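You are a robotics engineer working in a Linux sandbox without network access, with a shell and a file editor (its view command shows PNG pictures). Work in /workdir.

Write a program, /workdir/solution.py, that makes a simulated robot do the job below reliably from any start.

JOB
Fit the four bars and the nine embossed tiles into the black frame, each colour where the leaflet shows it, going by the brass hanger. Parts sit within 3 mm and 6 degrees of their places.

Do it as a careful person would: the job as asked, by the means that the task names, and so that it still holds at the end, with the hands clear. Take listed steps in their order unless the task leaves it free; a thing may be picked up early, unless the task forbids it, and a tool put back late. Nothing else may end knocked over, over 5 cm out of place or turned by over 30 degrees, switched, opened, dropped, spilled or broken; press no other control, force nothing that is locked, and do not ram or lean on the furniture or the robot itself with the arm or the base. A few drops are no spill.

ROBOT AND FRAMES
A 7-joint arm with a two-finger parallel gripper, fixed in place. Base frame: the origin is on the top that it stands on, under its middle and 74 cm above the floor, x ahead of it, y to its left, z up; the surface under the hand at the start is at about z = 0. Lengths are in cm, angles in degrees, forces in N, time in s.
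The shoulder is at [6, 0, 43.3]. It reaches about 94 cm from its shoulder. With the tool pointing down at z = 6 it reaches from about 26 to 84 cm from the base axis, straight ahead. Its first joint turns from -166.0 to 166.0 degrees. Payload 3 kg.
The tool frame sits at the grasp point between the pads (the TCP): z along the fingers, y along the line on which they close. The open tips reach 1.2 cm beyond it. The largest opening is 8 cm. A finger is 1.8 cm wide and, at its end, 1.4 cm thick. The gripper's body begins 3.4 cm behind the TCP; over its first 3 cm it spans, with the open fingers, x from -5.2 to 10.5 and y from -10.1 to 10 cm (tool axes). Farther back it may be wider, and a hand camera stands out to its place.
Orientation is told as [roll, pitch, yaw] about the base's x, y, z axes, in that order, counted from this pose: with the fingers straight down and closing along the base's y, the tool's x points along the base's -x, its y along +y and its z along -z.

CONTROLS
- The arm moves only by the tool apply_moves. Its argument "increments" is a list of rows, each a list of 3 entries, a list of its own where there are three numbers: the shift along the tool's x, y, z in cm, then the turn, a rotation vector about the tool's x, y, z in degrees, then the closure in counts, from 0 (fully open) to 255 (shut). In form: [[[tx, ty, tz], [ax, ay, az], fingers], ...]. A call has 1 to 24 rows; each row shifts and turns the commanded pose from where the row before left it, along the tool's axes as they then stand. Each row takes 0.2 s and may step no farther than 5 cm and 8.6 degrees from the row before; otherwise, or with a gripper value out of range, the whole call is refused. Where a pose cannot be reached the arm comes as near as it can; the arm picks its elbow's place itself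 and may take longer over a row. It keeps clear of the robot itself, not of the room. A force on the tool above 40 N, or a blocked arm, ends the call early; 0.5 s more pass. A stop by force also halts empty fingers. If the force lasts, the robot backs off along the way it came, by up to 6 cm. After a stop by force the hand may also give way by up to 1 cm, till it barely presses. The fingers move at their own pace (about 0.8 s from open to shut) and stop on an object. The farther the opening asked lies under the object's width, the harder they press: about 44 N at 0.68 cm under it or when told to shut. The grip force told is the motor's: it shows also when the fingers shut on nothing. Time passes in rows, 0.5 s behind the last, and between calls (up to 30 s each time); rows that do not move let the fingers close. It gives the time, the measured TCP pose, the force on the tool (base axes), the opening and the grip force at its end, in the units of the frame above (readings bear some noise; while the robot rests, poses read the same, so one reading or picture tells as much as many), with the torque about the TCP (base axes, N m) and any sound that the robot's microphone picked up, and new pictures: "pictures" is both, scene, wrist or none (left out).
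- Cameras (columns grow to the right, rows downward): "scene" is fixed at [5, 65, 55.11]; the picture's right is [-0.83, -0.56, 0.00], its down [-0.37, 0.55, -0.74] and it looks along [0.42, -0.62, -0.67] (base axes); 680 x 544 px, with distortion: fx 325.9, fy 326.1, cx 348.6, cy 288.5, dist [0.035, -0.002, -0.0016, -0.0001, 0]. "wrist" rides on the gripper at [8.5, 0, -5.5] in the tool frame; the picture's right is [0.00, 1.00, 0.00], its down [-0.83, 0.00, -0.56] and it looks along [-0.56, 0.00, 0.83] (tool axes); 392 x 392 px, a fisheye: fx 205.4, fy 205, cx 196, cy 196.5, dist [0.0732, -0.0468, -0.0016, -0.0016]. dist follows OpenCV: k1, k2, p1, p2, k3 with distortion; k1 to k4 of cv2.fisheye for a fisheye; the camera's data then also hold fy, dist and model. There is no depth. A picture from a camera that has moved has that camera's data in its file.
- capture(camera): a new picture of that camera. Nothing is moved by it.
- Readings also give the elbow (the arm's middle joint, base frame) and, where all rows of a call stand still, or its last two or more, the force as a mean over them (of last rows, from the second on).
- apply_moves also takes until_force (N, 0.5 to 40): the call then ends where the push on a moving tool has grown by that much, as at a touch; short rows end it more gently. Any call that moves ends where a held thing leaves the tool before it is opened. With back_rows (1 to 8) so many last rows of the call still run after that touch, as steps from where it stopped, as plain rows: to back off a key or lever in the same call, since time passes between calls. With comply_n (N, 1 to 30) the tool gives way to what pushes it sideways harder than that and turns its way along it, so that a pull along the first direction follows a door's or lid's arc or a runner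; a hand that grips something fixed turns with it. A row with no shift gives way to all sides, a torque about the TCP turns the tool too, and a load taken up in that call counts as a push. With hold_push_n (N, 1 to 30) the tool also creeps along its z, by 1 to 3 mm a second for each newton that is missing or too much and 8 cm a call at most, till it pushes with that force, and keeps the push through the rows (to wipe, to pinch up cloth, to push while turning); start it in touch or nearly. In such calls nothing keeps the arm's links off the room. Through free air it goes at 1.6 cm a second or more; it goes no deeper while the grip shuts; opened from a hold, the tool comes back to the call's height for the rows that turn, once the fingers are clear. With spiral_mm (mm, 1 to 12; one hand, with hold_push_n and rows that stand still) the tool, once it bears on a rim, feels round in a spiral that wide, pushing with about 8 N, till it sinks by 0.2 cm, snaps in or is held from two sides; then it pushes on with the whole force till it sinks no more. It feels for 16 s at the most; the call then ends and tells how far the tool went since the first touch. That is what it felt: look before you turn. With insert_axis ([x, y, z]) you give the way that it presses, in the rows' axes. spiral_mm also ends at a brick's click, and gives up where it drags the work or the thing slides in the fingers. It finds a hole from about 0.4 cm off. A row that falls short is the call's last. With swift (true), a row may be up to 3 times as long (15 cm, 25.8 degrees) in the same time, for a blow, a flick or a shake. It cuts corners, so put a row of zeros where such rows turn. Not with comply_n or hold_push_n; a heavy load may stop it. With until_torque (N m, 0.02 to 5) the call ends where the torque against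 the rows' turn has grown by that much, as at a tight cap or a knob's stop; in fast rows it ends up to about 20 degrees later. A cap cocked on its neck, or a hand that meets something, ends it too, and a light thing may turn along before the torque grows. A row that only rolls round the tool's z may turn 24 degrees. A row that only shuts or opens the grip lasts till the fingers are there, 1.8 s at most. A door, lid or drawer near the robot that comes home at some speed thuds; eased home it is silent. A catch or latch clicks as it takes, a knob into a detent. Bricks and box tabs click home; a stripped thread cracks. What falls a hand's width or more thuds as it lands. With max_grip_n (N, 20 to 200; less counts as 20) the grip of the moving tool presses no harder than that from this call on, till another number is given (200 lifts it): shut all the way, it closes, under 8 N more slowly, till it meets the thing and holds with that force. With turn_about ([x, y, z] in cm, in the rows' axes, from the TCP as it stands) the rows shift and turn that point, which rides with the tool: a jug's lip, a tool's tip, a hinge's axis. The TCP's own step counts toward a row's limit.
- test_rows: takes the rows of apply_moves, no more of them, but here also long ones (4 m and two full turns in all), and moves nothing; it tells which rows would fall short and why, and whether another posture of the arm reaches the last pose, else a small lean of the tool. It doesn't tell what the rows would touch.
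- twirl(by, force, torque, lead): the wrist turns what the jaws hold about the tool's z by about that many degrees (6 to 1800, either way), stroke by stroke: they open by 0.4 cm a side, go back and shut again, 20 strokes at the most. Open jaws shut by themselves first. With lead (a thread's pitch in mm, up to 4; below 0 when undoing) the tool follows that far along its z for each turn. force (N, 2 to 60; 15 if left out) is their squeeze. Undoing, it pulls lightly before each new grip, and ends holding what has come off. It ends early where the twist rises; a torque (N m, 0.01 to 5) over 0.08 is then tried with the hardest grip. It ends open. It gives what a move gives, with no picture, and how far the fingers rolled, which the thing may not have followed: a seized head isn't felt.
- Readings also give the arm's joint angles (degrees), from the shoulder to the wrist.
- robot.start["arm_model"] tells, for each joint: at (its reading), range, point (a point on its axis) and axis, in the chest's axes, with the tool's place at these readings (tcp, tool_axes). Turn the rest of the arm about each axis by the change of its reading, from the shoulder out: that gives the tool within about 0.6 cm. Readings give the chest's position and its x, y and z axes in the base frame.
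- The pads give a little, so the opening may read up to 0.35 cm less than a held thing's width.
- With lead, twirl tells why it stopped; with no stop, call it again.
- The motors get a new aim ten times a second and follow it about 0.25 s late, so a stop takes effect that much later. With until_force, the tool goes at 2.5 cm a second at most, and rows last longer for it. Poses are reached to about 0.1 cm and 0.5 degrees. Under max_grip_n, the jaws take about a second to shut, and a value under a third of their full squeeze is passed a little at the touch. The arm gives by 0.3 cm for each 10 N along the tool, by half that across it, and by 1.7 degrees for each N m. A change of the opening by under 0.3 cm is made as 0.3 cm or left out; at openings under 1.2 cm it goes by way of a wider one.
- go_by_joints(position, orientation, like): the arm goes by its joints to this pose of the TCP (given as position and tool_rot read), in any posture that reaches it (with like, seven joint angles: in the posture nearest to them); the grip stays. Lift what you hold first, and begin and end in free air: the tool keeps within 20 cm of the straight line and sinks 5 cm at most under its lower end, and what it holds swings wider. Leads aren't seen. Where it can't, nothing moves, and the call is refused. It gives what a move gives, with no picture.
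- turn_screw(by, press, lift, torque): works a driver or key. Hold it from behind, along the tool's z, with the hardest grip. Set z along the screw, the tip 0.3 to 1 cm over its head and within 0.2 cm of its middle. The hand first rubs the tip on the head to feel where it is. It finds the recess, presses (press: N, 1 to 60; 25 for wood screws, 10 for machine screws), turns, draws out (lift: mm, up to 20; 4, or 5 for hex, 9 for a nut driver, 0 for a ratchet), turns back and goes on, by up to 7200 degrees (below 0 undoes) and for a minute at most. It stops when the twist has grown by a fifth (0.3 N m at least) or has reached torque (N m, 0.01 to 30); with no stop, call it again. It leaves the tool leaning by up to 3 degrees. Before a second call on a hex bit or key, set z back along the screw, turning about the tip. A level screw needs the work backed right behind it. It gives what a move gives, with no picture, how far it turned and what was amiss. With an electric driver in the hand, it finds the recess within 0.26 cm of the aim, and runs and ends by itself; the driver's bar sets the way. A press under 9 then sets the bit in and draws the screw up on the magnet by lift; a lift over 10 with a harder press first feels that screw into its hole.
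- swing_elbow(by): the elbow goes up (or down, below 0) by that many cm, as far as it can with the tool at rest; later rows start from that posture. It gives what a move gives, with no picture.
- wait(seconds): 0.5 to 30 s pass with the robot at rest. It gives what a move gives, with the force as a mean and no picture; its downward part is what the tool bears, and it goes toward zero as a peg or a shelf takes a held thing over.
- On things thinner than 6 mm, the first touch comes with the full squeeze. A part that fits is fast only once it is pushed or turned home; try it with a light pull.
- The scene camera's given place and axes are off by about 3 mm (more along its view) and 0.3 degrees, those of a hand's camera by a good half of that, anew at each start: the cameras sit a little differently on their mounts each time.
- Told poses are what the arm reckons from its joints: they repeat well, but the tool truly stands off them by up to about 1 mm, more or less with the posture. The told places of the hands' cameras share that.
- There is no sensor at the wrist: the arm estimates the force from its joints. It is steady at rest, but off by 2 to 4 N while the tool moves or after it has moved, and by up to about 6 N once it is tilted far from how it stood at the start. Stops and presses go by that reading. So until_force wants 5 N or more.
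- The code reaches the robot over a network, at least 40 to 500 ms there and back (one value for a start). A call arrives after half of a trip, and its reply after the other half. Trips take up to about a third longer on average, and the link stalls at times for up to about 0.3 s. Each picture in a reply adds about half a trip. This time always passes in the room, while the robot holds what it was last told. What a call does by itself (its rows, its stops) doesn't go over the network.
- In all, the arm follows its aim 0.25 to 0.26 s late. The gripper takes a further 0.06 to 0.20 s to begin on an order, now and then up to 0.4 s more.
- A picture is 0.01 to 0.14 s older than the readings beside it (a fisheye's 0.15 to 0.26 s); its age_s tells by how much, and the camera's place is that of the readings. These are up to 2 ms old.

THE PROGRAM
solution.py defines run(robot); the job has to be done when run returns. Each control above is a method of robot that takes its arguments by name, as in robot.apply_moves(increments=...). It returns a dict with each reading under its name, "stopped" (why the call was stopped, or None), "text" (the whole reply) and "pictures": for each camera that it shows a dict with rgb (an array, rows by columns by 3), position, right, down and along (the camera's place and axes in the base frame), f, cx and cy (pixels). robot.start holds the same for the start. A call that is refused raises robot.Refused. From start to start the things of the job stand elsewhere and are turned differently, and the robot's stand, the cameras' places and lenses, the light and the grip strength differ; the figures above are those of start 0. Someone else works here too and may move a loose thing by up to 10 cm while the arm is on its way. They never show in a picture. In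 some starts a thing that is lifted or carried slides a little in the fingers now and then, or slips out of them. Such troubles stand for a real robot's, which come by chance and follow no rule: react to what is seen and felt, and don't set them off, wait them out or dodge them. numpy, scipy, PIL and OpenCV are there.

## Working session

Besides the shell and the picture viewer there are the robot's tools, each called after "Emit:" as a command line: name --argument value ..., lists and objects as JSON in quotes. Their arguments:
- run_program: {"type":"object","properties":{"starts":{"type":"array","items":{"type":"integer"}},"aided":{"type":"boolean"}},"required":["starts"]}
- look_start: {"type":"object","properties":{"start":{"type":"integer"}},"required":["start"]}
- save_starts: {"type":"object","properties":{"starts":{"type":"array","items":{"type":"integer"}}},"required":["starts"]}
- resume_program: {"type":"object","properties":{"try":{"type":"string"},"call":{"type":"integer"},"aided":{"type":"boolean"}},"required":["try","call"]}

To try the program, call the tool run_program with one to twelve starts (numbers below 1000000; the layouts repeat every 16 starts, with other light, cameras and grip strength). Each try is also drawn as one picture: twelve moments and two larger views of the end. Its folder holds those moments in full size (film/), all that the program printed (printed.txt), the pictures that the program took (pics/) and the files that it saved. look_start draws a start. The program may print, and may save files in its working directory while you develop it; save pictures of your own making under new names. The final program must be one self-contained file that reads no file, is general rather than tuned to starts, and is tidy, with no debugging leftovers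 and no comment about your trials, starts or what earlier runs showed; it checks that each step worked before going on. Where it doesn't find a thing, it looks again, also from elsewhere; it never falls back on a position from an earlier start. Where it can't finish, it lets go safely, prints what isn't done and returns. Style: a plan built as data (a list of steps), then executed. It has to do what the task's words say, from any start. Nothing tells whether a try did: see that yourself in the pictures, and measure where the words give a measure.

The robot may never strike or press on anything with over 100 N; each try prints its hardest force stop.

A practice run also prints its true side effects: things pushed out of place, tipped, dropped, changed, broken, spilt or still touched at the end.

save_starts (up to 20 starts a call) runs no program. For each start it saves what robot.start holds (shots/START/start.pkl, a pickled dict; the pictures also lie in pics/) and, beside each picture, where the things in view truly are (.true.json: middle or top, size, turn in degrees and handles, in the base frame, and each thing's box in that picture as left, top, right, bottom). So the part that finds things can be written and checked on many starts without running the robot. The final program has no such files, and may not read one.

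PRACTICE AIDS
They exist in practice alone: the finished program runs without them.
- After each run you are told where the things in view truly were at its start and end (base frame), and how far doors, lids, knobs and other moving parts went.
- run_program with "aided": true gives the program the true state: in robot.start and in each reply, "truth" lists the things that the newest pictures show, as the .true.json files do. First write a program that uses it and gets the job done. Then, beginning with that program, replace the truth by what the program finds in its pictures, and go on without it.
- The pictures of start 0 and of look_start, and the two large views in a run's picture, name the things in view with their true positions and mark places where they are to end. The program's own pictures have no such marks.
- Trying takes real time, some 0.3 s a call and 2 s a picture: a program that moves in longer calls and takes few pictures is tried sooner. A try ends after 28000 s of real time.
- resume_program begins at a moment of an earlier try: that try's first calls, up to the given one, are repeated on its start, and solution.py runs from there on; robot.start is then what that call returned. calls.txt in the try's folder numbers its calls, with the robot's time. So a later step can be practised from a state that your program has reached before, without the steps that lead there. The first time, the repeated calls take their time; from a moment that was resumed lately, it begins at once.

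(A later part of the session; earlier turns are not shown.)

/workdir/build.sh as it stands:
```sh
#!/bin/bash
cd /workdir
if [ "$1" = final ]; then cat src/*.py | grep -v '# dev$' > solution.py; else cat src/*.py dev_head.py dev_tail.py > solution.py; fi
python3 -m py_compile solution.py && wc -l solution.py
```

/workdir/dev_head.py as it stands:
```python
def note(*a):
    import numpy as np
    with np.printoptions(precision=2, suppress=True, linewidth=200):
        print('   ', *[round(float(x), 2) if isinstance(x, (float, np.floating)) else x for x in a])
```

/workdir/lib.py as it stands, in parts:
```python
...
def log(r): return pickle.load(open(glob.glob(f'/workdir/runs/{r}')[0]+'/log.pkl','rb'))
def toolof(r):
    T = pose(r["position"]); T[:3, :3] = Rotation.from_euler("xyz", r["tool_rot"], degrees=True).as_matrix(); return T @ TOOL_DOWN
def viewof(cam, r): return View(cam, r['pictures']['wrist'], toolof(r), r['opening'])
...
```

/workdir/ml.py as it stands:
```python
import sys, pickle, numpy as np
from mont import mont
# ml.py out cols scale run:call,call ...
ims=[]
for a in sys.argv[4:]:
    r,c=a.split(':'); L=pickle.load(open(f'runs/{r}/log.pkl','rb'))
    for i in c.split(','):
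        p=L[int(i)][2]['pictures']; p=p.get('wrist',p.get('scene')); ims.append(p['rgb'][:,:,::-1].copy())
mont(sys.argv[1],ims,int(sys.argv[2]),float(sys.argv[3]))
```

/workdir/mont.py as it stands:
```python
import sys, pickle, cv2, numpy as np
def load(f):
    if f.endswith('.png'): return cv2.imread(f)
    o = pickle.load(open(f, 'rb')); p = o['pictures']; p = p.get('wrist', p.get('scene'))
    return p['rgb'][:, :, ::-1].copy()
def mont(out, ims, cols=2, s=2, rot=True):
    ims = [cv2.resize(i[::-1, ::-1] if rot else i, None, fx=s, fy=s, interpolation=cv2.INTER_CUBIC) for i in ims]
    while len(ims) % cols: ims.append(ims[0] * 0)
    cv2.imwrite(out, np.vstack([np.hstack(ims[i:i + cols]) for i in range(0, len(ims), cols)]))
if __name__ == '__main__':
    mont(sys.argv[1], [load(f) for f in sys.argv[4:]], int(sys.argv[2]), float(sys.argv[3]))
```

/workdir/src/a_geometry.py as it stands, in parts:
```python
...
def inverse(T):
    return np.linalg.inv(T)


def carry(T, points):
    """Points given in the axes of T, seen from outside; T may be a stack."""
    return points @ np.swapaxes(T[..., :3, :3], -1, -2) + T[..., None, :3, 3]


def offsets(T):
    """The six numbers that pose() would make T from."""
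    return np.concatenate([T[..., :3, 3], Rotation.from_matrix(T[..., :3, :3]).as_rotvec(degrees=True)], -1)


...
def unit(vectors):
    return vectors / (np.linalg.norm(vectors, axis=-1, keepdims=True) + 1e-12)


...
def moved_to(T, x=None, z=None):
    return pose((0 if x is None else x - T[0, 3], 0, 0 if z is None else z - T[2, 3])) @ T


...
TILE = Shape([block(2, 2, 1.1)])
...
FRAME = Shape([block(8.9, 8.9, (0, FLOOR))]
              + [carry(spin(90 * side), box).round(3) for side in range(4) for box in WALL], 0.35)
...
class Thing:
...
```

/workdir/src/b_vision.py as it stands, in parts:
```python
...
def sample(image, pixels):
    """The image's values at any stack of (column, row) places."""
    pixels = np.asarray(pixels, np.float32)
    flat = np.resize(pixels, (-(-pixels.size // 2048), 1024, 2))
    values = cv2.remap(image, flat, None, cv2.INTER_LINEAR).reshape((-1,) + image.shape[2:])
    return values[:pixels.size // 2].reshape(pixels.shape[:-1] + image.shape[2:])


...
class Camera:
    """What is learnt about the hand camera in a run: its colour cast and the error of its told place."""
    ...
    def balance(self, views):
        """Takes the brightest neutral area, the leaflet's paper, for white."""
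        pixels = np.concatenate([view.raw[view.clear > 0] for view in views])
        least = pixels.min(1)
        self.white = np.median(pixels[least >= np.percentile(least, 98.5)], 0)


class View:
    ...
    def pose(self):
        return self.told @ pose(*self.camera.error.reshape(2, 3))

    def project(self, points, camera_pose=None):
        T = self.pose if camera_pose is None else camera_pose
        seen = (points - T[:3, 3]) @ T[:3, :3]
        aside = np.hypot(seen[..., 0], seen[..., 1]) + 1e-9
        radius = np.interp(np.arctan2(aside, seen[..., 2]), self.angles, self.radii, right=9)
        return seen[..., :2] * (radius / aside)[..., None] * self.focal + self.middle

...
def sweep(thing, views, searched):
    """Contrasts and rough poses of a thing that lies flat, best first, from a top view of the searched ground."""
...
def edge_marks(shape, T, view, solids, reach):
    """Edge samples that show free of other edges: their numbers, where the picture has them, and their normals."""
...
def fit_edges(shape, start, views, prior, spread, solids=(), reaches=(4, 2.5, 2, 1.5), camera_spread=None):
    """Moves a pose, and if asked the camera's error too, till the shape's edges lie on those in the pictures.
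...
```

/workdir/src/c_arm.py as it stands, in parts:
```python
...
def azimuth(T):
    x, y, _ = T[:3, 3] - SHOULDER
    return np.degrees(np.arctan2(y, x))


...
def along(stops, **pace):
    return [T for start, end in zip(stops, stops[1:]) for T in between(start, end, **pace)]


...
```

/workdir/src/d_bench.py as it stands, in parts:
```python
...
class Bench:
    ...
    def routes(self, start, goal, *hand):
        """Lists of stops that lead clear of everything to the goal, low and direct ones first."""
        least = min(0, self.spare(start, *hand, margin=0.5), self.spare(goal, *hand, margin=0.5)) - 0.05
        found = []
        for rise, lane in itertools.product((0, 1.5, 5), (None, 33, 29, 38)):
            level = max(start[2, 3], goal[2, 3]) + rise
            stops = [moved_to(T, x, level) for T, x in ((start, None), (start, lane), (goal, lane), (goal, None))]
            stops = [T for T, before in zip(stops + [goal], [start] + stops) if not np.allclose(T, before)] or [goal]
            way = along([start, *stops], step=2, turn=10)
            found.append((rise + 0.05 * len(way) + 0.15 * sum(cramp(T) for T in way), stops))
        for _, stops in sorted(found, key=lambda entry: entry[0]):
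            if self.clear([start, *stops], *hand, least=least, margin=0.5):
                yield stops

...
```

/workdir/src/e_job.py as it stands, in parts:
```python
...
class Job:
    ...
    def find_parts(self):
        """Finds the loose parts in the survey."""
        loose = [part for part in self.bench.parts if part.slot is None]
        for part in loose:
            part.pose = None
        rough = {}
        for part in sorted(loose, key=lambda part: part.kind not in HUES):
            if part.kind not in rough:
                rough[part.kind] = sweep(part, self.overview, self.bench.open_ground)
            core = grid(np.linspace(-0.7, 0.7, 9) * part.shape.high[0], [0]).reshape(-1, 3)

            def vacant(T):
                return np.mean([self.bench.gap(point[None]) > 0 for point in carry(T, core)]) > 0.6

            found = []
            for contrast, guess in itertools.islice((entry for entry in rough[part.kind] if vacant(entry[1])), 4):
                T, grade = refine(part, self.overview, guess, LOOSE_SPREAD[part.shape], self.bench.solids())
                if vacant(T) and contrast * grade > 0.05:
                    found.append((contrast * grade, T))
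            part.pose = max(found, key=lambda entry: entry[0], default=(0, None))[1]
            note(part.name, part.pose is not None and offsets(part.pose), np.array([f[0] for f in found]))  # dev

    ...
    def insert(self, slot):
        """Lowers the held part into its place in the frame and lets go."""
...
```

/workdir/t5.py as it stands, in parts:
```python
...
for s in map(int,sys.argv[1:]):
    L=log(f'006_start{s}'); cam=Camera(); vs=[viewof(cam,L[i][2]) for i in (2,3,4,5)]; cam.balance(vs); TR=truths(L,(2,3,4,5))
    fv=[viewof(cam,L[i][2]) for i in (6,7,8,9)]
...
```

```bash
cd /workdir; cat runs/009_start0/notes.txt | head -40 | cut -c1-190; wc -l src/*
```

```text
   5     leaflet [48.14 19.82  0.83 -0.72 29.51  2.35] 0.97
  13     hanger [0.14 0.02 0.02 0.01]
  13     frame 4 [30.49 17.75  0.01 -0.   -0.05  1.63] 0.98 [-0.05 -0.17  0.12  0.19  0.07  0.09]
  13     red tile [40.5  -5.36  1.82 -1.28  0.7  55.89] [0.65]
  13     orange tile [ 41.87 -14.22   2.12  -5.4    0.58  12.91] [0.47]
  13     yellow tile [ 31.3  -20.23   1.66  15.95  -6.95  58.  ] [0.45]
  13     green tile [ 21.38 -13.55   1.86  -2.57  -0.57   2.48] [0.55]
  13     teal tile [21.13 -6.04  1.71 -3.02  6.96 -0.53] [0.59]
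  13     blue tile [28.41  1.84  1.77 -2.3  -2.98  2.55] [0.55]
  13     purple tile [32.97 -6.99  1.75 -2.52 -1.64 34.84] [0.59]
  13     pink tile [20.98  1.61  1.81 -3.82  0.95  2.02] [0.56]
  13     dark bar [30.22 50.14  1.4  -0.32 -0.15 96.64] [0.18 0.13]
  13     pale bar [ 25.24  45.88   1.5   -0.03  -0.73 104.22] [0.31 0.15]
  13     dark bar [20.9  40.78  1.41 -0.05 -0.65 99.93] [0.13]
  13     pale bar [ 40.63  47.1    1.75   0.31  -0.28 113.61] [0.15]
  13     silver tile [37.53  3.68  1.76 -1.28  0.11  3.33] [0.26 0.07]
  14       ## 14 test_rows would fall short: row 1 (row 1: the arm would meet the robot's body; short by 2.6 cm and 0.0 degrees; another posture of the arm r
  15       ## 15 test_rows would fall short: row 1, 2, 3, 4, 5 (row 1: the arm would meet the robot's body; short by 2.6 cm and 0.0 degrees; another posture 
  16       ## 16 test_rows would fall short: row 1, 2 (row 1: joint 4 at its end (1 is at the shoulder); short by 4.1 cm and 0.0 degrees; another posture of 
  17       ## 17 test_rows would fall short: row 1, 2, 3, 4, 5, 6 (row 1: joint 4 at its end (1 is at the shoulder); short by 4.1 cm and 0.0 degrees; another
  18       ## 18 test_rows would fall short: row 1 (row 1: the arm would meet the robot's body; short by 2.6 cm and 0.0 degrees; another posture of the arm r
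  19       ## 19 test_rows would fall short: row 1, 2, 3, 4 (row 1: the arm would meet the robot's body; short by 2.6 cm and 0.0 degrees; another posture of 
  20       ## 20 test_rows would fall short: row 1, 2 (row 1: joint 4 at its end (1 is at the shoulder); short by 4.1 cm and 0.0 degrees; another posture of 
  21       ## 21 test_rows would fall short: row 1 (row 1: the arm would meet the robot's body; short by 2.6 cm and 0.0 degrees; another posture of the arm r
  22       ## 22 test_rows would fall short: row 1, 2, 3, 4, 5 (row 1: the arm would meet the robot's body; short by 2.6 cm and 0.0 degrees; another posture 
  23       ## 23 test_rows would fall short: row 1 (row 1: the arm would meet the robot's body; short by 2.6 cm and 0.0 degrees; another posture of the arm r
  24       ## 24 test_rows would fall short: row 1, 2, 3, 4, 5, 6 (row 1: joint 4 at its end (1 is at the shoulder); short by 4.1 cm and 0.0 degrees; another
  25       ## 25 test_rows would fall short: row 1, 2 (row 1: joint 4 at its end (1 is at the shoulder); short by 4.1 cm and 0.0 degrees; another posture of 
  25 CRASH Traceback (most recent call last):
  File "solution.py", line 1109, in run
    _run(log)
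    ~~~~^^^^^
  File "solution.py", line 1066, in run
    plan = make_plan(*job.read_leaflet())
                      ~~~~~~~~~~~~~~~~^^
  File "solution.py", line 927, in read_leaflet
    raise Failed("the leaflet can't be read")
<run_path>.Failed: the leaflet can't be read

  187 src/a_geometry.py
  313 src/b_vision.py
  113 src/c_arm.py
  175 src/d_bench.py
  250 src/e_job.py
   18 src/f_plan.py
   23 src/g_run.py
 1079 total
```

```bash
cd /workdir; python3 - <<'E'
s=open('src/d_bench.py').read()
a=s.index('        found = []\n        for rise, lane'); b=s.index('        for _, stops in sorted(found')
s=s[:a]+'''        ends = np.array([start[2, 3], goal[2, 3]])
        profiles = {tuple(levels) for levels in (ends, [min(ends)] * 2, [max(ends)] * 2)}
        found = []
        for rise, lane, (first, last) in itertools.product((0, 1.5, 5), (None, 33, 29, 38), profiles):
            stops = [moved_to(start, x, first + rise) for x in (None, lane)]
            stops += [moved_to(goal, x, last + rise) for x in (lane, None)] + [goal]
            stops = [T for T, before in zip(stops, [start] + stops) if not np.allclose(T, before)] or [goal]
            way = along([start, *stops], step=4, turn=20)
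            found.append((rise + 0.15 * len(way) + 0.3 * sum(map(cramp, way)), stops))
'''+s[b:]
open('src/d_bench.py','w').write(s)
s=open('src/e_job.py').read()
s=s.replace("contrast * grade > 0.05:","contrast * grade > (0.1 if part.shape is TILE else 0.06):")
open('src/e_job.py','w').write(s)
E
./build.sh
```

```text
1116 solution.py
```

Emit:
run_program --starts '[0]' --aided true

```text
start 0: the program ran to its end; ended at 196 s after 129 calls; force stops 0; side effects: panel bar is still touched; picture: runs/010_start0/film.png
truly, at the start (base frame, cm): tile frame middle [31.1, 17.7, 0.9], turned -88.0 degrees; dark bar middle [20.9, 40.7, 1.4], turned -80.0 degrees; dark bar middle [30.2, 50.1, 1.4], turned -83.0 degrees; pale bar middle [25.2, 45.9, 1.4], turned 104.0 degrees; pale bar middle [40.8, 47.2, 1.4], turned 114.0 degrees; purple embossed tile middle [33.0, -6.9, 1.9], turned -56.0 degrees; orange embossed tile middle [42.0, -14.3, 1.9], turned 14.0 degrees; teal embossed tile middle [21.1, -6.0, 1.9], turned -88.0 degrees; green embossed tile middle [21.4, -13.6, 1.9], turned -88.0 degrees; silver embossed tile middle [37.5, 3.6, 1.9], turned -177.0 degrees; pink embossed tile middle [20.9, 1.6, 1.9], turned -88.0 degrees; red embossed tile middle [40.5, -5.4, 1.9], turned 147.0 degrees; blue embossed tile middle [28.5, 1.8, 1.9], turned -88.0 degrees; yellow embossed tile middle [31.4, -20.2, 1.8], turned -121.0 degrees; inked tile board middle [29.7, -6.7, 0.4], turned -88.0 degrees; tile panel leaflet middle [57.6, 20.2, 13.3], turned -87.0 degrees
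truly, at the end (base frame, cm): tile frame middle [31.1, 17.8, 0.9], turned -88.0 degrees; dark bar middle [33.2, 17.9, 1.2], turned -88.0 degrees; dark bar middle [27.8, 18.4, 1.8], turned -88.0 degrees; pale bar middle [30.4, 20.5, 2.6], turned 2.0 degrees; pale bar middle [40.8, 47.2, 1.4], turned 114.0 degrees; purple embossed tile middle [33.0, -6.9, 1.9], turned -56.0 degrees; orange embossed tile middle [42.0, -14.3, 1.9], turned 14.0 degrees; green embossed tile middle [21.4, -13.6, 1.9], turned -88.0 degrees; silver embossed tile middle [37.5, 3.6, 1.9], turned -177.0 degrees; pink embossed tile middle [20.9, 1.6, 1.9], turned -88.0 degrees; red embossed tile middle [40.5, -5.4, 1.9], turned 147.0 degrees; blue embossed tile middle [28.5, 1.8, 1.9], turned -88.0 degrees; tile panel leaflet middle [57.6, 20.2, 13.3], turned -87.0 degrees; inked tile board middle [29.7, -6.7, 0.4], turned -88.0 degrees; frame bar board middle [28.6, 50.9, 0.4], turned -83.0 degrees
 129 FAILED pale the pale bar does not go in
```

```bash
cd /workdir; tail -n +17 runs/010_start0/notes.txt | cut -c1-150 | head -48; ls -la --time-style=full-iso runs/010_start0 | head
```

```text
  16     hanger [ 0.31 -0.01  0.    0.01]
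  16     cells [1.   1.   1.   1.   1.   1.   1.   0.99 1.  ] 0.41 0.05
  17     dark bar [0.  0.  0.9 0.  0.  0. ] 2.6 0.05 50.8
  18       seen [-0.16 -0.07  0.2  -0.09  0.24 -0.2 ] 0.41 [ 67.  30.   1. 144. -10.   6. -22.]
  25       grip [ 0.08  0.03  0.06 -0.13 -1.48 -0.19] 0.4
  25       frame [0.01 0.02 0.03 0.03 0.07 0.06] 0.95
  31       settled [-0.07  0.    0.01  0.27  0.24 -0.22] 0.05
  32       in True [ 0.02 -0.01 -0.18  0.27 -0.16 -0.32] [-0.9 -0.6  4.3]
  35       frame [ 0.01  0.06 -0.03 -0.01 -0.    0.3 ] 0.92
  35       seat dark bar [-0.13 -0.04  0.16 -0.24  1.36  0.03] 0.88
  36     dark bar [0.  0.  0.9 0.  0.  0. ] 2.6 0.05 77.9
  37       seen [-0.13  0.    0.13  0.22 -0.11  0.26] 0.36 [ 58.  40.   5. 121. -12.  20. -23.]
  44       grip [ 0.07  0.02 -0.21 -0.14  0.43 -0.17] 0.31
  44       frame [ 0.    0.03  0.04  0.03 -0.05 -0.02] 0.9
  50       settled [-0.06 -0.01  0.01  0.02  0.27 -0.46] 0.05
  51       ## 51 apply_moves stopped in row 4: the force on the tool changed by as much as was asked; the commanded pose now lies on the row's line, a
  51       in False [-0.07  0.01 -1.18 -0.08  0.37 -0.46] [-0.1  1.4  0.6]
  52       grip [-0.7  -0.01  0.21  0.02 -1.8   0.03] 0.21
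  52       frame [-0.01 -0.02 -0.01 -0.01  0.02  0.03] 0.89
  55       settled [-0.   -0.01 -0.03 -0.17 -0.03  0.04] 0.05
  56       ## 56 apply_moves stopped in row 7: the force on the tool changed by as much as was asked; the commanded pose now lies on the row's line, a
  56       in False [ 0.12  0.04 -0.92 -0.18 -0.14  0.24] [-1.  -0.1  0.9]
  57       grip [ 0.03 -0.   -0.5  -0.05 -0.63 -0.09] 0.19
  57       frame [-0.01  0.03 -0.    0.    0.    0.03] 0.92
  63       settled [ 0.01 -0.03  0.05 -0.01  0.03 -0.03] 0.05
  64       ## 64 apply_moves stopped in row 10: the force on the tool changed by as much as was asked; the commanded pose now lies on the row's line, 
  64       in False [ 0.05 -0.   -0.43 -0.01 -0.17 -0.03] [-0.2  0.7  0.4]
  65       grip [-0.03  0.01 -0.08 -0.02  0.63  0.05] 0.19
  65       frame [-0.01 -0.04  0.01 -0.02  0.01 -0.01] 0.92
  71       settled [-0.05 -0.07  0.01 -0.09 -0.15  0.01] 0.05
  72       ## 72 apply_moves stopped in row 10: the force on the tool changed by as much as was asked; the commanded pose now lies on the row's line, 
  72       in False [ 0.03  0.   -0.32 -0.09 -0.05 -0.09] [-0.5  0.5  0.9]
  73       grip [-0.53  0.01 -0.38 -0.08  6.13 -0.3 ] 0.24
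  73       frame [ 0.01  0.02 -0.01  0.   -0.01 -0.02] 0.91
  78       settled [ 0.03 -0.01 -0.02 -0.26 -0.02 -0.11] 0.05
  79       in True [ 0.   -0.   -0.18 -0.16  0.28 -0.11] [1.2 2.2 3.8]
  82       frame [-0.01 -0.03 -0.01 -0.05 -0.02 -0.04] 0.95
  82       seat dark bar [-0.1  -0.    0.45  1.08 -0.84  0.56] 0.72
  83     pale bar [0.  0.  0.9 0.  0.  0. ] 2.6 0.05 139.0
  84       seen [-0.01 -0.03 -0.07  0.07 -0.76 -0.03] 0.68 [ 57.  35.   7. 133. -20.  13. -22.]
  91       grip [ 0.04  0.03  0.09 -0.05  0.02 -0.08] 0.46
  91       frame [ 0.01  0.03  0.01 -0.    0.    0.06] 0.84
  94       settled [-0.02  0.02 -0.01  0.12  0.03 -0.2 ] 0.05
  95       ## 95 apply_moves stopped in row 3: the force on the tool changed by as much as was asked; the commanded pose now lies on the row's line, a
  95       in False [-0.04  0.04 -1.37  0.12  0.13 -0.2 ] [-0.1  1.   2.1]
  96       grip [ 0.18  0.04  0.01 -0.07 -0.04 -0.02] 0.53
  96       frame [-0.01  0.01 -0.02  0.02  0.02  0.  ] 0.88
 100       settled [-0.02 -0.01 -0.02 -0.29 -0.13  0.02] 0.05
total 14968
drwxr-xr-x  4 agent agent     4096 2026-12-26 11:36:37.042527402 +0000 .
drwxr-xr-x 18 agent agent     4096 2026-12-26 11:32:12.050516225 +0000 ..
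-rw-r--r--  1 agent agent     2909 1970-01-01 00:00:00.000000000 +0000 calls.txt
drwxr-xr-x  2 agent agent     4096 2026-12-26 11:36:37.030527402 +0000 film
-rw-r--r--  1 agent agent  1182605 1970-01-01 00:00:00.000000000 +0000 film.png
-rw-r--r--  1 agent agent 14052966 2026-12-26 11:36:17.062526559 +0000 log.pkl
-rw-r--r--  1 agent agent     6605 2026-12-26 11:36:17.065339370 +0000 notes.txt
drwxr-xr-x  2 agent agent     4096 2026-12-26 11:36:09.970120765 +0000 pics
-rw-r--r--  1 agent agent       45 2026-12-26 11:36:17.065339370 +0000 printed.txt
```

```bash
cd /workdir; export OMP_NUM_THREADS=1; cat > lg.py <<'E'
from lib import *
L=log(sys.argv[1])
for i in range(int(sys.argv[2]),int(sys.argv[3])+1):
    n,kw,r=L[i]
    if n=='test_rows' or isinstance(r,str): continue
    print(i,n[:5],len(kw.get('increments',[])),r['time_s'],r['position'],r['tool_rot'],'F',r['wrist_force'],'M',r['moment'],r['opening'],r['gripper_force'],(r['stopped'] or '')[:25],'P' if r.get('pictures') else '')
E
python3 lg.py 010_start0 38 58; python3 - <<'E'
import sys; sys.path.insert(0,'/workdir')
from lib import *
L=log('010_start0')
for i in (44,52,57,65,73,82): print(i,[(t['centre'],t['yaw'],t['tilt']) for t in L[i][2]['truth'] if t['name']=='dark bar'])
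E
python3 ml.py v/a.png 2 2 010_start0:25,44,52,91
```

```text
38 apply 1 82.6 [30.22, 50.02, 5.99] [0.0, 0.0, 96.6] F [-1.2, -0.5, 1.1] M [-0.14, -0.17, 0.04] 2.61 0.1  
39 apply 8 84.8 [30.26, 50.05, 2.45] [0.0, 0.0, 96.6] F [-0.8, 0.9, -0.2] M [-0.18, -0.11, -0.02] 2.61 0.1  
40 apply 1 85.8 [30.25, 50.04, 2.44] [0.0, 0.0, 96.6] F [-1.0, 0.6, 0.0] M [-0.16, -0.14, -0.01] 1.09 44.3  
41 apply 2 86.7 [30.25, 50.04, 2.44] [0.0, 0.0, 96.6] F [-0.8, 0.6, -0.3] M [-0.16, -0.12, -0.02] 1.09 44.5  
42 apply 2 87.7 [30.19, 50.02, 4.49] [0.0, 0.0, 96.6] F [-0.8, 0.7, 0.1] M [-0.24, 0.0, -0.16] 1.09 43.8  
44 apply 11 90.7 [27.85, 17.81, 4.52] [0.2, -0.1, 92.1] F [-0.6, 1.0, 0.5] M [-0.1, 0.08, -0.1] 1.06 43.9  P
45 apply 2 92.0 [27.9, 17.7, 3.84] [0.2, -0.1, 92.1] F [0.4, 0.4, 1.0] M [-0.06, 0.09, -0.01] 1.06 43.3  
46 apply 2 93.0 [27.89, 17.68, 3.84] [0.0, -0.8, 92.1] F [-1.3, 0.6, 0.8] M [-0.18, -0.13, -0.03] 1.06 44.0  
47 apply 2 94.0 [27.78, 17.73, 3.82] [0.4, -0.5, 92.1] F [-1.1, 0.5, 0.5] M [-0.18, -0.01, -0.02] 1.06 43.8  
48 apply 2 95.0 [27.81, 17.64, 3.82] [-0.3, -0.5, 92.1] F [-0.4, 0.7, 0.5] M [-0.22, 0.0, 0.04] 1.06 43.9  
49 apply 2 96.0 [27.82, 17.63, 3.8] [0.4, -0.6, 92.1] F [-0.2, 0.8, 0.6] M [-0.16, 0.03, -0.03] 1.06 43.9  
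50 apply 2 97.0 [27.83, 17.75, 3.8] [0.1, -0.2, 92.6] F [-0.9, 0.8, 1.2] M [-0.1, -0.14, 0.06] 1.06 43.7  
51 apply 11 98.3 [27.81, 17.75, 3.54] [0.2, -0.1, 92.6] F [-0.1, 1.4, 0.6] M [-0.22, 0.02, 0.1] 1.06 44.0 stopped in row 4: the for 
52 apply 4 99.7 [27.85, 17.68, 4.25] [0.0, -0.8, 92.1] F [0.1, 1.0, 0.9] M [-0.18, 0.0, -0.14] 1.06 44.4  P
53 apply 2 101.1 [27.8, 18.47, 3.57] [-0.2, 1.0, 92.1] F [-0.9, 0.2, 2.0] M [-0.05, -0.08, -0.05] 1.06 44.2  
54 apply 2 102.1 [27.79, 18.33, 3.57] [0.2, 1.1, 92.0] F [0.0, 0.6, 1.2] M [-0.14, 0.03, -0.06] 1.06 44.1  
55 apply 2 103.1 [27.79, 18.4, 3.6] [0.3, 1.3, 92.1] F [-1.1, 0.6, 2.7] M [-0.07, 0.01, 0.01] 1.06 43.9  
56 apply 11 105.0 [27.74, 18.3, 3.05] [0.3, 1.2, 91.9] F [-1.0, -0.1, 0.9] M [-0.18, 0.02, -0.06] 1.06 44.3 stopped in row 7: the for 
57 apply 4 106.4 [27.75, 18.49, 3.99] [0.0, 1.6, 92.3] F [-1.0, 0.1, 0.3] M [-0.14, 0.1, -0.2] 1.06 44.3  P
58 apply 2 107.8 [27.79, 18.54, 4.09] [0.2, 2.3, 92.3] F [-1.0, 1.6, 0.2] M [-0.27, 0.02, -0.19] 1.06 44.4  
44 [([33.2, 17.9, 1.2], -88.0, 0), ([27.8, 17.9, 3.3], -88.0, 0)]
52 [([33.2, 17.9, 1.2], -88.0, 0), ([27.8, 17.8, 3.1], -88.0, 1)]
57 [([33.2, 17.9, 1.2], -88.0, 0), ([27.7, 18.6, 2.8], -88.0, 4)]
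65 [([33.2, 17.9, 1.2], -88.0, 0), ([27.7, 18.4, 3.3], -88.0, 4)]
73 [([33.2, 17.9, 1.2], -88.0, 0), ([27.7, 18.5, 3.4], -88.0, 5)]
82 [([33.2, 17.9, 1.2], -88.0, 0), ([27.7, 18.9, 1.8], -87.0, 5)]
```

View /workdir/v/a.png

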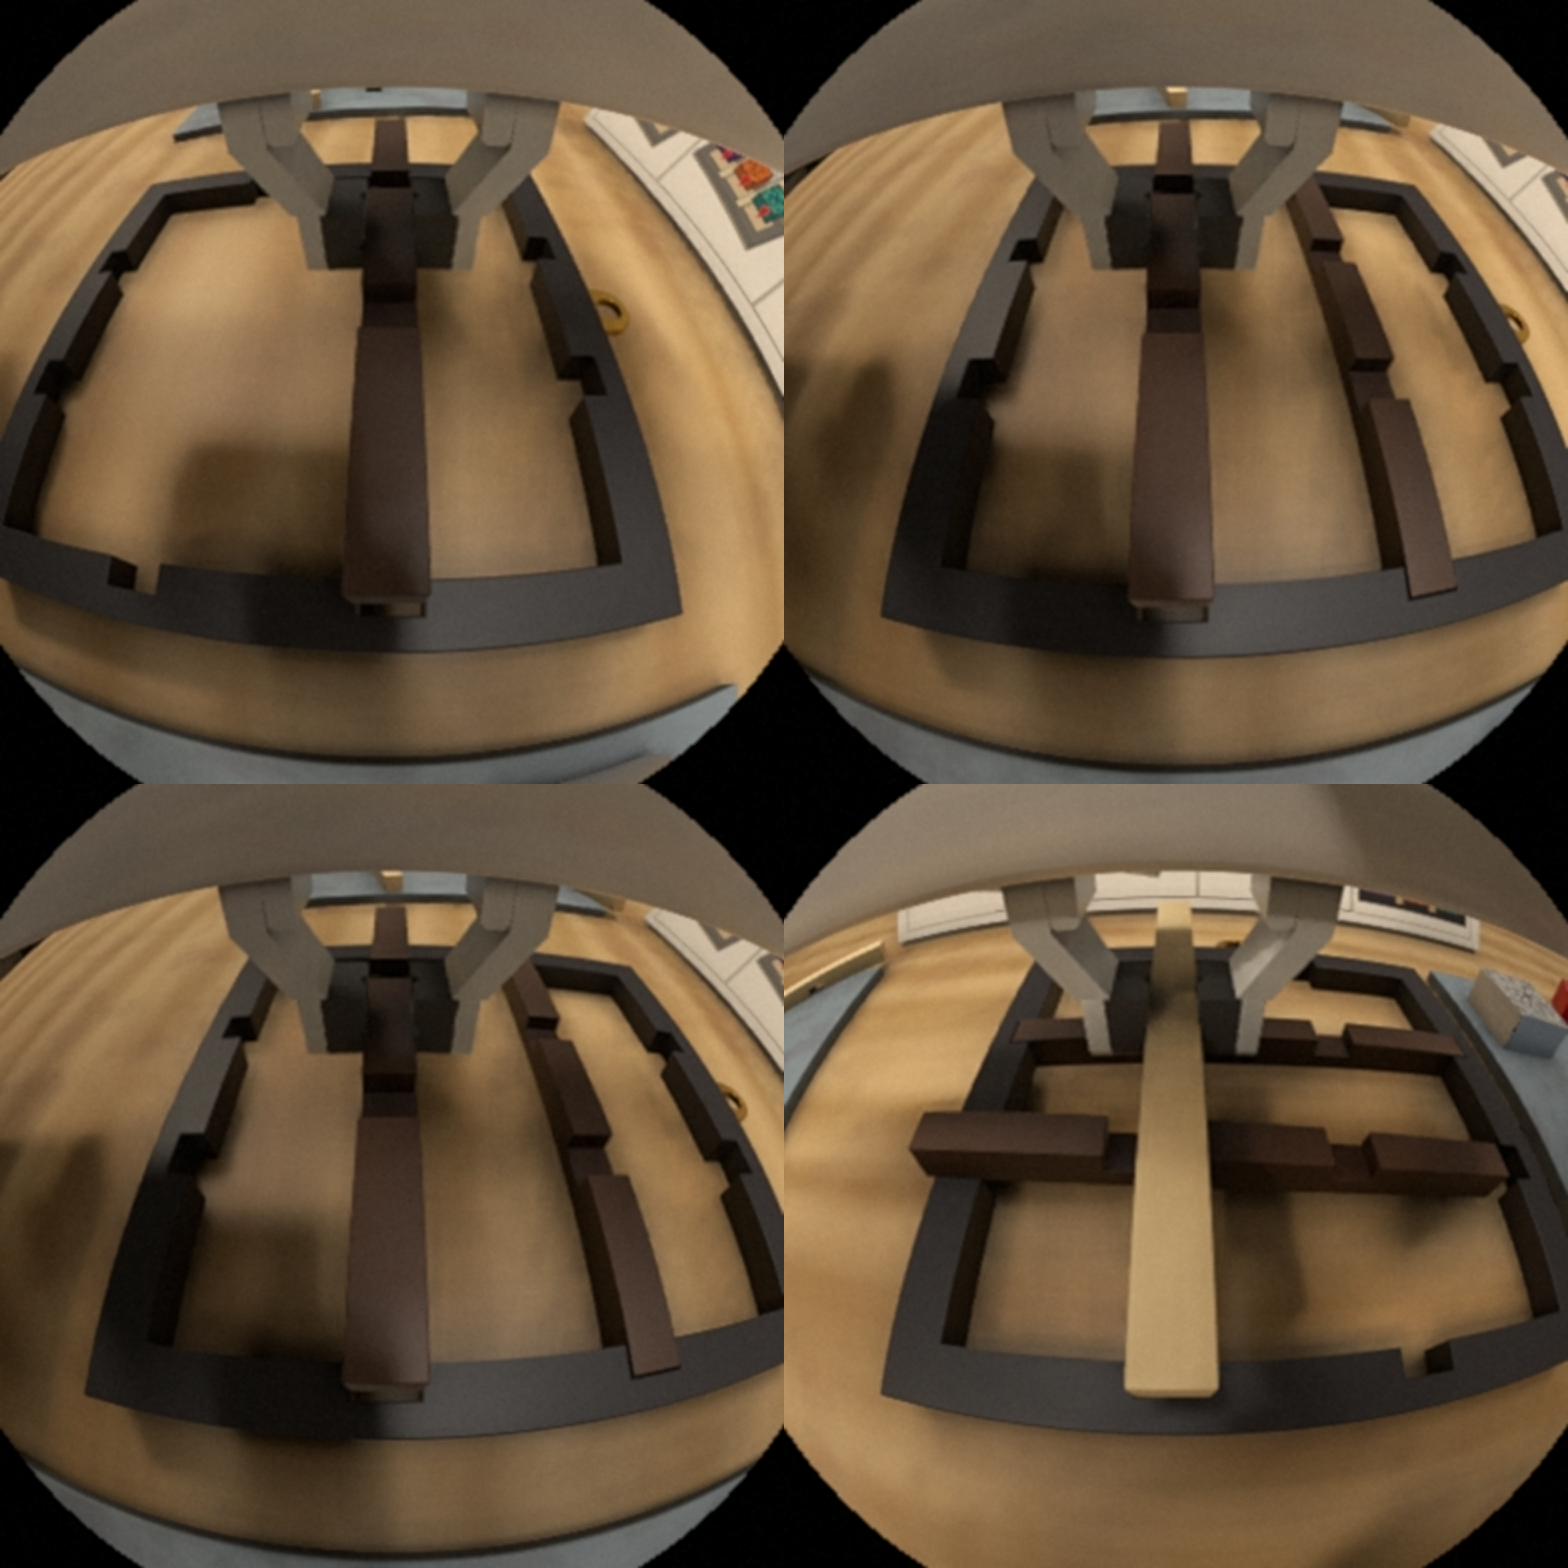

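```bash
cd /workdir; export OMP_NUM_THREADS=1; cat > t7.py <<'E'
from lib import *
L=log(sys.argv[1]); M=L[0][2]['arm_model']
def fk(q):
    T=np.eye(4); cols=[]
    for a,p,ax in zip(np.array(q)-M['at'],M['point'],M['axis']):
        ax=unit(np.array(ax)); cols.append((T[:3,:3]@ax,carry(T,np.array([p]))[0]))
        T=T@pose(p)@pose(turn=ax*a)@pose(-np.array(p))
    tcp=carry(T,np.array([M['tcp']]))[0]
    return np.array([np.r_[np.radians(np.cross(ax,tcp-p)),ax] for ax,p in cols]).T
prev=None
for i in range(int(sys.argv[2]),int(sys.argv[3])+1):
    n,kw,r=L[i]
    if n!='apply_moves': continue
    D=np.eye(4)
    for a,b,c in kw['increments']: D=D@pose(a,b)
    if prev is not None:
        T=toolof(prev); d=offsets(D); d=np.r_[T[:3,:3]@d[:3],T[:3,:3]@d[3:]]
        J=fk(prev['joint angles']); dq=np.linalg.pinv(J)@d
        m=offsets(inverse(T)@toolof(r)); m=np.r_[T[:3,:3]@m[:3],T[:3,:3]@m[3:]]
        print(i,'cmd',d,'got',m,'dq*',dq,'dq',np.array(r['joint angles'])-prev['joint angles'])
    prev=r
E
python3 t7.py 010_start0 44 50; python3 t7.py 010_start0 57 63;  python3 t7.py 010_start0 65 71
```

```text
45 cmd [ 0.02 -0.05 -0.69  0.46  0.11  0.15] got [ 0.05 -0.11 -0.68  0.   -0.   -0.  ] dq* [-0.62  1.93  0.29 -0.79 -0.26 -1.47 -0.19] dq [ 0.   1.8  0.1 -0.8  0.2 -1.  -0.1]
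46 cmd [-0.05 -0.01 -0.02  0.26 -0.05  0.03] got [-0.01 -0.02 -0.    0.71 -0.17 -0.  ] dq* [-0.09  0.19  0.02  0.08 -0.06 -0.51 -0.06] dq [-0.5  0.3  0.   0.1 -0.3 -1.1 -0.2]
47 cmd [-0.05  0.   -0.02 -0.23  0.08  0.03] got [-0.11  0.05 -0.02 -0.31  0.39  0.  ] dq* [ 0.19 -0.06  0.   -0.02  0.11  0.32  0.06] dq [-0.2 -0.2  0.3 -0.1 -0.2  0.8  0.2]
48 cmd [ 0.03 -0.03 -0.01 -0.01 -0.2   0.03] got [ 0.03 -0.09 -0.    0.03 -0.7  -0.01] dq* [ 0.33  0.11 -0.2   0.04  0.23 -0.27 -0.08] dq [ 1.2  0.3 -0.6  0.3  0.9 -1.  -0.1]
49 cmd [ 0.01  0.03 -0.01 -0.03  0.29  0.03] got [ 0.01 -0.01 -0.02  0.07  0.7   0.01] dq* [-0.5  -0.17  0.24 -0.13 -0.4   0.5   0.05] dq [-1.4 -0.3  0.6 -0.3 -1.   0.9  0. ]
50 cmd [ 0.    0.04  0.01 -0.08 -0.2   0.03] got [ 0.01  0.12  0.   -0.39 -0.32  0.5 ] dq* [ 0.49  0.03 -0.16  0.04  0.35 -0.12  0.01] dq [ 1.1  0.1 -0.4  0.   0.5  0.2 -0.2]
58 cmd [-0.02  0.01  0.04 -0.63  0.03  0.12] got [ 0.04  0.05  0.1  -0.71  0.17 -0.01] dq* [ 0.65 -0.31 -0.19 -0.05  0.32  0.91  0.06] dq [ 0.4 -0.6 -0.1  0.   0.2  1.3  0.1]
59 cmd [-0.02 -0.09 -0.02  0.23  0.   -0.02] got [-0.03 -0.17 -0.04  0.   -0.   -0.  ] dq* [-0.26  0.16  0.    0.12 -0.15 -0.48 -0.1 ] dq [ 0.   0.1 -0.1  0.1  0.  -0.2 -0.1]
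60 cmd [-0.    0.02  0.01  0.23  0.   -0.02] got [-0.01 -0.02 -0.01  0.71 -0.17  0.01] dq* [-0.23  0.05  0.1   0.03 -0.12 -0.27 -0.01] dq [-0.5  0.3  0.1  0.1 -0.2 -1.1 -0.1]
61 cmd [ 0.    0.04  0.01 -0.26  0.12 -0.03] got [-0.03  0.11  0.01 -0.4   0.08 -0.  ] dq* [ 0.04 -0.2   0.07 -0.09  0.03  0.58  0.1 ] dq [ 0.4 -0.2  0.1 -0.1  0.2  0.7  0.1]
62 cmd [ 0.03 -0.04  0.01  0.02  0.06 -0.03] got [ 0.    0.   -0.01  0.    0.    0.  ] dq* [-0.21 -0.03  0.04 -0.   -0.13  0.05 -0.04] dq [0.  0.1 0.  0.  0.  0.  0. ]
63 cmd [ 0.03 -0.04  0.01  0.02  0.06 -0.03] got [ 0.07 -0.06 -0.03 -0.    0.1  -0.  ] dq* [-0.21 -0.05  0.04  0.01 -0.13  0.06 -0.04] dq [-0.1  0.  -0.1  0.  -0.1  0.  -0.1]
66 cmd [ 0.   -0.03 -0.35  0.62  0.05 -0.06] got [ 0.03  0.01 -0.26  0.39  0.22 -0.01] dq* [-0.76  1.09  0.32 -0.3  -0.32 -1.28 -0.08] dq [-1.   0.7  0.4 -0.4 -0.5 -0.5 -0.1]
67 cmd [-0.03 -0.02 -0.04  0.39 -0.12 -0.06] got [-0.   -0.04 -0.11  0.7  -0.07  0.  ] dq* [-0.14  0.3   0.01  0.09 -0.04 -0.78 -0.04] dq [-0.4  0.6  0.1  0.  -0.2 -1.3 -0.2]
68 cmd [-0.03  0.01  0.03 -0.1  -0.07 -0.06] got [-0.    0.01  0.01  0.   -0.   -0.  ] dq* [ 0.28 -0.09 -0.08  0.07  0.2   0.07  0.08] dq [0. 0. 0. 0. 0. 0. 0.]
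69 cmd [-0.03  0.    0.03 -0.1  -0.07 -0.06] got [-0.08 -0.06  0.07  0.   -0.   -0.  ] dq* [ 0.27 -0.06 -0.08  0.07  0.2   0.05  0.08] dq [ 0.1 -0.2  0.   0.3  0.   0.   0. ]
70 cmd [ 0.03  0.05 -0.02 -0.1  -0.07 -0.06] got [-0.02  0.1  -0.01 -0.39 -0.31 -0.49] dq* [ 0.21  0.03 -0.03 -0.09  0.18  0.1   0.09] dq [ 0.9  0.  -0.2 -0.1  0.9  0.3  0.5]
71 cmd [ 0.04 -0.02 -0.02  0.17  0.15  0.28] got [ 0.13  0.02 -0.04  0.39  0.31  0.39] dq* [-0.51  0.03  0.12 -0.07 -0.46 -0.03 -0.26] dq [-1.1  0.   0.3 -0.2 -0.9 -0.1 -0.4]
```

```bash
cd /workdir; export OMP_NUM_THREADS=1; cat > t8.py <<'E'
from lib import *
for run in sys.argv[1:]:
    L=log(run)
    P=np.array([r['position'] for n,kw,r in L if n=='apply_moves' and not r['stopped'] and abs(r['wrist_force'][2])<2.5 and r['position'][2]<9 and np.allclose(kw['increments'][-1][0],0,atol=1e-6)])
    P=np.unique(P,axis=0); best=[]
    for a in np.arange(0,180,.05):
        d=P[:,:2]@[np.cos(np.radians(a)),np.sin(np.radians(a))]; q=np.arange(.07,.16,.0001)
        v=np.abs(np.exp(2j*np.pi*d[:,None]/q).mean(0)); best.append((v.max().round(2),a.round(2),q[v.argmax()].round(4)))
    print(run,len(P),[tuple(map(float,b)) for b in sorted(best)[::-1][:4]])
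    v=np.abs(np.exp(2j*np.pi*P[:,2,None]/q).mean(0)); print(' z',v.max(),q[v.argmax()])
    prev=None
    for n,kw,r in L:
        if n!='apply_moves': continue
        if prev is not None:
            d=offsets(toolof(r)@inverse(toolof(prev)))[3:]
            if .3<np.hypot(*d[:2])<.6 and abs(d[2])<1: print(f"az{azimuth(toolof(r)):.0f}:{np.degrees(np.arctan2(d[1],d[0]))%90:.0f}",end=' ')
        prev=r
    print()
E
python3 t8.py 010_start0 008_start0 007_start0; python3 lg.py 010_start0 92 112 | cut -c1-110
```

```text
010_start0 78 [(0.43, 30.1, 0.0827), (0.43, 30.05, 0.0826), (0.43, 29.75, 0.0847), (0.42, 42.6, 0.078)]
 z 0.3993184511610733 0.10320000000000096
az70:24 az33:39 az33:39 az33:39 az33:2 az33:39 az39:39 az39:39 az40:16 az40:39 az40:78 az40:2 az40:29 az40:39 az40:39 az41:78 az41:81 az41:21 az41:39 az40:33 az40:33 az40:78 az40:29 az40:33 az40:39 az40:33 az40:33 az40:33 az40:39 
008_start0 28 [(0.65, 131.05, 0.1031), (0.64, 138.85, 0.1196), (0.64, 136.95, 0.1158), (0.64, 132.75, 0.093)]
 z 0.3523833966283173 0.139800000000002
az36:34 az36:31 az36:31 az36:14 
007_start0 27 [(0.8, 130.6, 0.1479), (0.8, 130.55, 0.148), (0.8, 129.75, 0.1547), (0.8, 129.7, 0.1548)]
 z 0.4677387194286854 0.09590000000000075
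az42:37 az42:37 az35:37 az35:37 az35:37 az28:30 
92 apply 3 154.3 [30.32, 20.46, 3.51] [-0.1, 0.0, 2.3] F [-0.6, 0.4, 1.4] M [-0.25, -0.02, 0.18] 1.09 44.6  
93 apply 2 155.3 [30.37, 20.52, 3.52] [0.4, 0.3, 1.8] F [0.4, 0.6, 0.7] M [-0.29, 0.14, 0.04] 1.09 43.5  
94 apply 2 156.3 [30.36, 20.54, 3.51] [-0.1, 0.0, 2.3] F [-0.1, 0.8, 0.3] M [-0.27, 0.12, 0.08] 1.09 43.8  
95 apply 11 157.6 [30.37, 20.56, 3.42] [-0.1, 0.1, 2.3] F [-0.1, 1.0, 2.1] M [-0.4, 0.16, 0.16] 1.09 43.7 stop
96 apply 4 159.0 [30.26, 20.49, 3.9] [-0.1, 0.0, 2.3] F [0.0, 1.8, 0.1] M [-0.45, 0.09, -0.05] 1.09 44.3  P
97 apply 2 160.3 [30.07, 20.47, 3.43] [-0.1, 0.0, 2.3] F [0.0, 1.1, 1.6] M [-0.38, 0.04, 0.16] 1.09 43.4  
98 apply 2 161.3 [30.15, 20.54, 3.41] [-0.1, 0.0, 1.8] F [-0.7, 1.1, 1.9] M [-0.41, -0.09, 0.18] 1.09 44.3  
99 apply 2 162.3 [30.15, 20.4, 3.52] [0.3, -0.1, 2.1] F [0.2, -0.8, 1.4] M [-0.17, -0.03, 0.02] 1.09 43.6  
100 apply 2 163.3 [30.17, 20.48, 3.49] [0.4, -0.1, 2.1] F [-0.8, 0.0, 0.7] M [-0.25, -0.14, -0.01] 1.09 44.3  
101 apply 11 164.5 [30.2, 20.49, 3.43] [0.3, -0.1, 2.1] F [-0.8, 0.2, 1.2] M [-0.29, -0.06, 0.05] 1.09 44.4 st
102 apply 4 165.9 [30.12, 20.44, 3.85] [0.1, 0.3, 2.1] F [-0.3, 0.5, 0.1] M [-0.27, -0.04, -0.1] 1.09 43.9  P
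103 apply 2 167.2 [30.36, 20.51, 3.48] [-0.1, -0.4, 2.1] F [-0.1, 0.7, 1.0] M [-0.28, -0.06, 0.17] 1.09 43.9  
104 apply 2 168.2 [30.37, 20.51, 3.5] [-0.1, -0.4, 2.1] F [-0.1, 0.8, 1.0] M [-0.3, -0.06, 0.17] 1.09 43.9  
105 apply 2 169.2 [30.37, 20.51, 3.5] [-0.1, -0.4, 2.1] F [-0.2, 0.7, 1.1] M [-0.28, -0.07, 0.17] 1.09 43.5  
106 apply 2 170.2 [30.49, 20.48, 3.55] [0.4, -0.1, 2.1] F [-0.8, 1.1, 0.8] M [-0.26, -0.05, 0.08] 1.09 43.9  
107 apply 2 171.2 [30.48, 20.51, 3.54] [0.0, -0.4, 2.1] F [-0.9, 1.3, 0.3] M [-0.29, -0.03, 0.13] 1.09 43.7  
108 apply 2 172.2 [30.4, 20.44, 3.5] [-0.1, -0.4, 2.1] F [-1.2, 1.5, 0.0] M [-0.28, -0.05, 0.16] 1.09 44.0  
109 apply 11 173.3 [30.37, 20.43, 3.44] [-0.1, -0.3, 2.1] F [-0.7, 1.4, 0.7] M [-0.29, 0.01, 0.16] 1.09 43.7 s
110 apply 4 174.8 [30.41, 20.58, 3.93] [-0.1, -0.4, 2.1] F [-0.1, 1.2, 0.0] M [-0.3, -0.15, -0.13] 1.09 43.6  
111 apply 2 176.1 [30.42, 20.55, 3.5] [-0.1, -0.4, 2.1] F [-0.5, 0.9, -0.2] M [-0.22, -0.06, 0.07] 1.09 43.8  
112 apply 2 177.1 [30.43, 20.55, 3.5] [-0.1, -0.4, 2.1] F [-0.5, 1.4, 0.1] M [-0.27, -0.06, 0.08] 1.09 44.3  
```

```bash
cd /workdir; export OMP_NUM_THREADS=1; cat > t9.py <<'E'
from lib import *
def bias(shape,T,vs,solids=()):
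    out=[]
    for v in vs:
        n,f,a,st=edge_marks(shape,T,v,list(solids),1.5)
        p=v.project(carry(T,shape.points[n])); m=((f-p)*a).sum(1)
        sg=np.sign((sample(v.raw,p+2*a)-sample(v.raw,p-2*a)).sum(1)); ok=(st>.9)&(abs(m)<1)
        out.append((m*sg)[ok])
    o=np.concatenate(out); return f'{np.median(o):+.2f}/{o.std():.2f}'
for s in map(int,sys.argv[1:]):
    L=log(f'006_start{s}'); cam=Camera(); vs=[viewof(cam,L[i][2]) for i in (2,3,4,5)]; cam.balance(vs)
    fv=[viewof(cam,L[i][2]) for i in (6,7,8,9)]
    c=sweep(Thing('dark',FRAME),vs,lambda g:(g[...,0]>16)&(g[...,0]<50))[0][1]; out=[]
    for g in (1,1.4,1.8,2.2):
        for v in fv+vs: v.linear=v.raw**g
        T,_=fit_edges(FRAME,c,fv,c,[1,1,.02,.1,.1,5],reaches=(9,5,3,2,1.5),camera_spread=[.2]*3+[.25]*3)
        T2,_=fit_edges(FRAME,T,vs[1:3],T,[1,1,.3,.1,.1,5])
        out.append(f'g{g} near {bias(FRAME,T,fv)} far {bias(FRAME,T2,vs[1:3])}')
    print(s,' | '.join(out))
E
python3 t9.py 0 1 2 3 > v/o1.txt & python3 t9.py 4 5 9 13 > v/o2.txt; wait; cat v/o1.txt v/o2.txt
```

```text
0 g1 near -0.01/0.19 far +0.01/0.18 | g1.4 near -0.00/0.18 far +0.01/0.18 | g1.8 near +0.01/0.19 far +0.02/0.20 | g2.2 near +0.01/0.19 far +0.03/0.21
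1 g1 near -0.01/0.27 far -0.05/0.23 | g1.4 near -0.00/0.27 far -0.03/0.22 | g1.8 near +0.01/0.26 far +0.00/0.21 | g2.2 near +0.00/0.26 far +0.02/0.21
2 g1 near -0.03/0.20 far -0.04/0.22 | g1.4 near -0.01/0.20 far -0.01/0.22 | g1.8 near +0.01/0.21 far +0.02/0.22 | g2.2 near +0.02/0.21 far +0.05/0.23
3 g1 near +0.01/0.20 far -0.00/0.15 | g1.4 near +0.01/0.20 far +0.01/0.16 | g1.8 near +0.01/0.20 far +0.02/0.16 | g2.2 near +0.01/0.21 far +0.03/0.17
4 g1 near -0.04/0.24 far +0.02/0.22 | g1.4 near -0.00/0.24 far +0.00/0.23 | g1.8 near +0.01/0.24 far +0.00/0.23 | g2.2 near +0.02/0.24 far +0.03/0.24
5 g1 near -0.04/0.25 far -0.04/0.27 | g1.4 near -0.03/0.24 far -0.04/0.23 | g1.8 near -0.01/0.23 far -0.04/0.18 | g2.2 near +0.00/0.23 far -0.01/0.17
9 g1 near -0.03/0.28 far -0.03/0.27 | g1.4 near -0.01/0.28 far -0.03/0.20 | g1.8 near -0.01/0.28 far -0.03/0.16 | g2.2 near -0.01/0.29 far -0.01/0.15
13 g1 near -0.01/0.26 far +0.00/0.21 | g1.4 near +0.00/0.26 far +0.01/0.23 | g1.8 near +0.01/0.26 far +0.02/0.26 | g2.2 near +0.01/0.27 far +0.01/0.29
```

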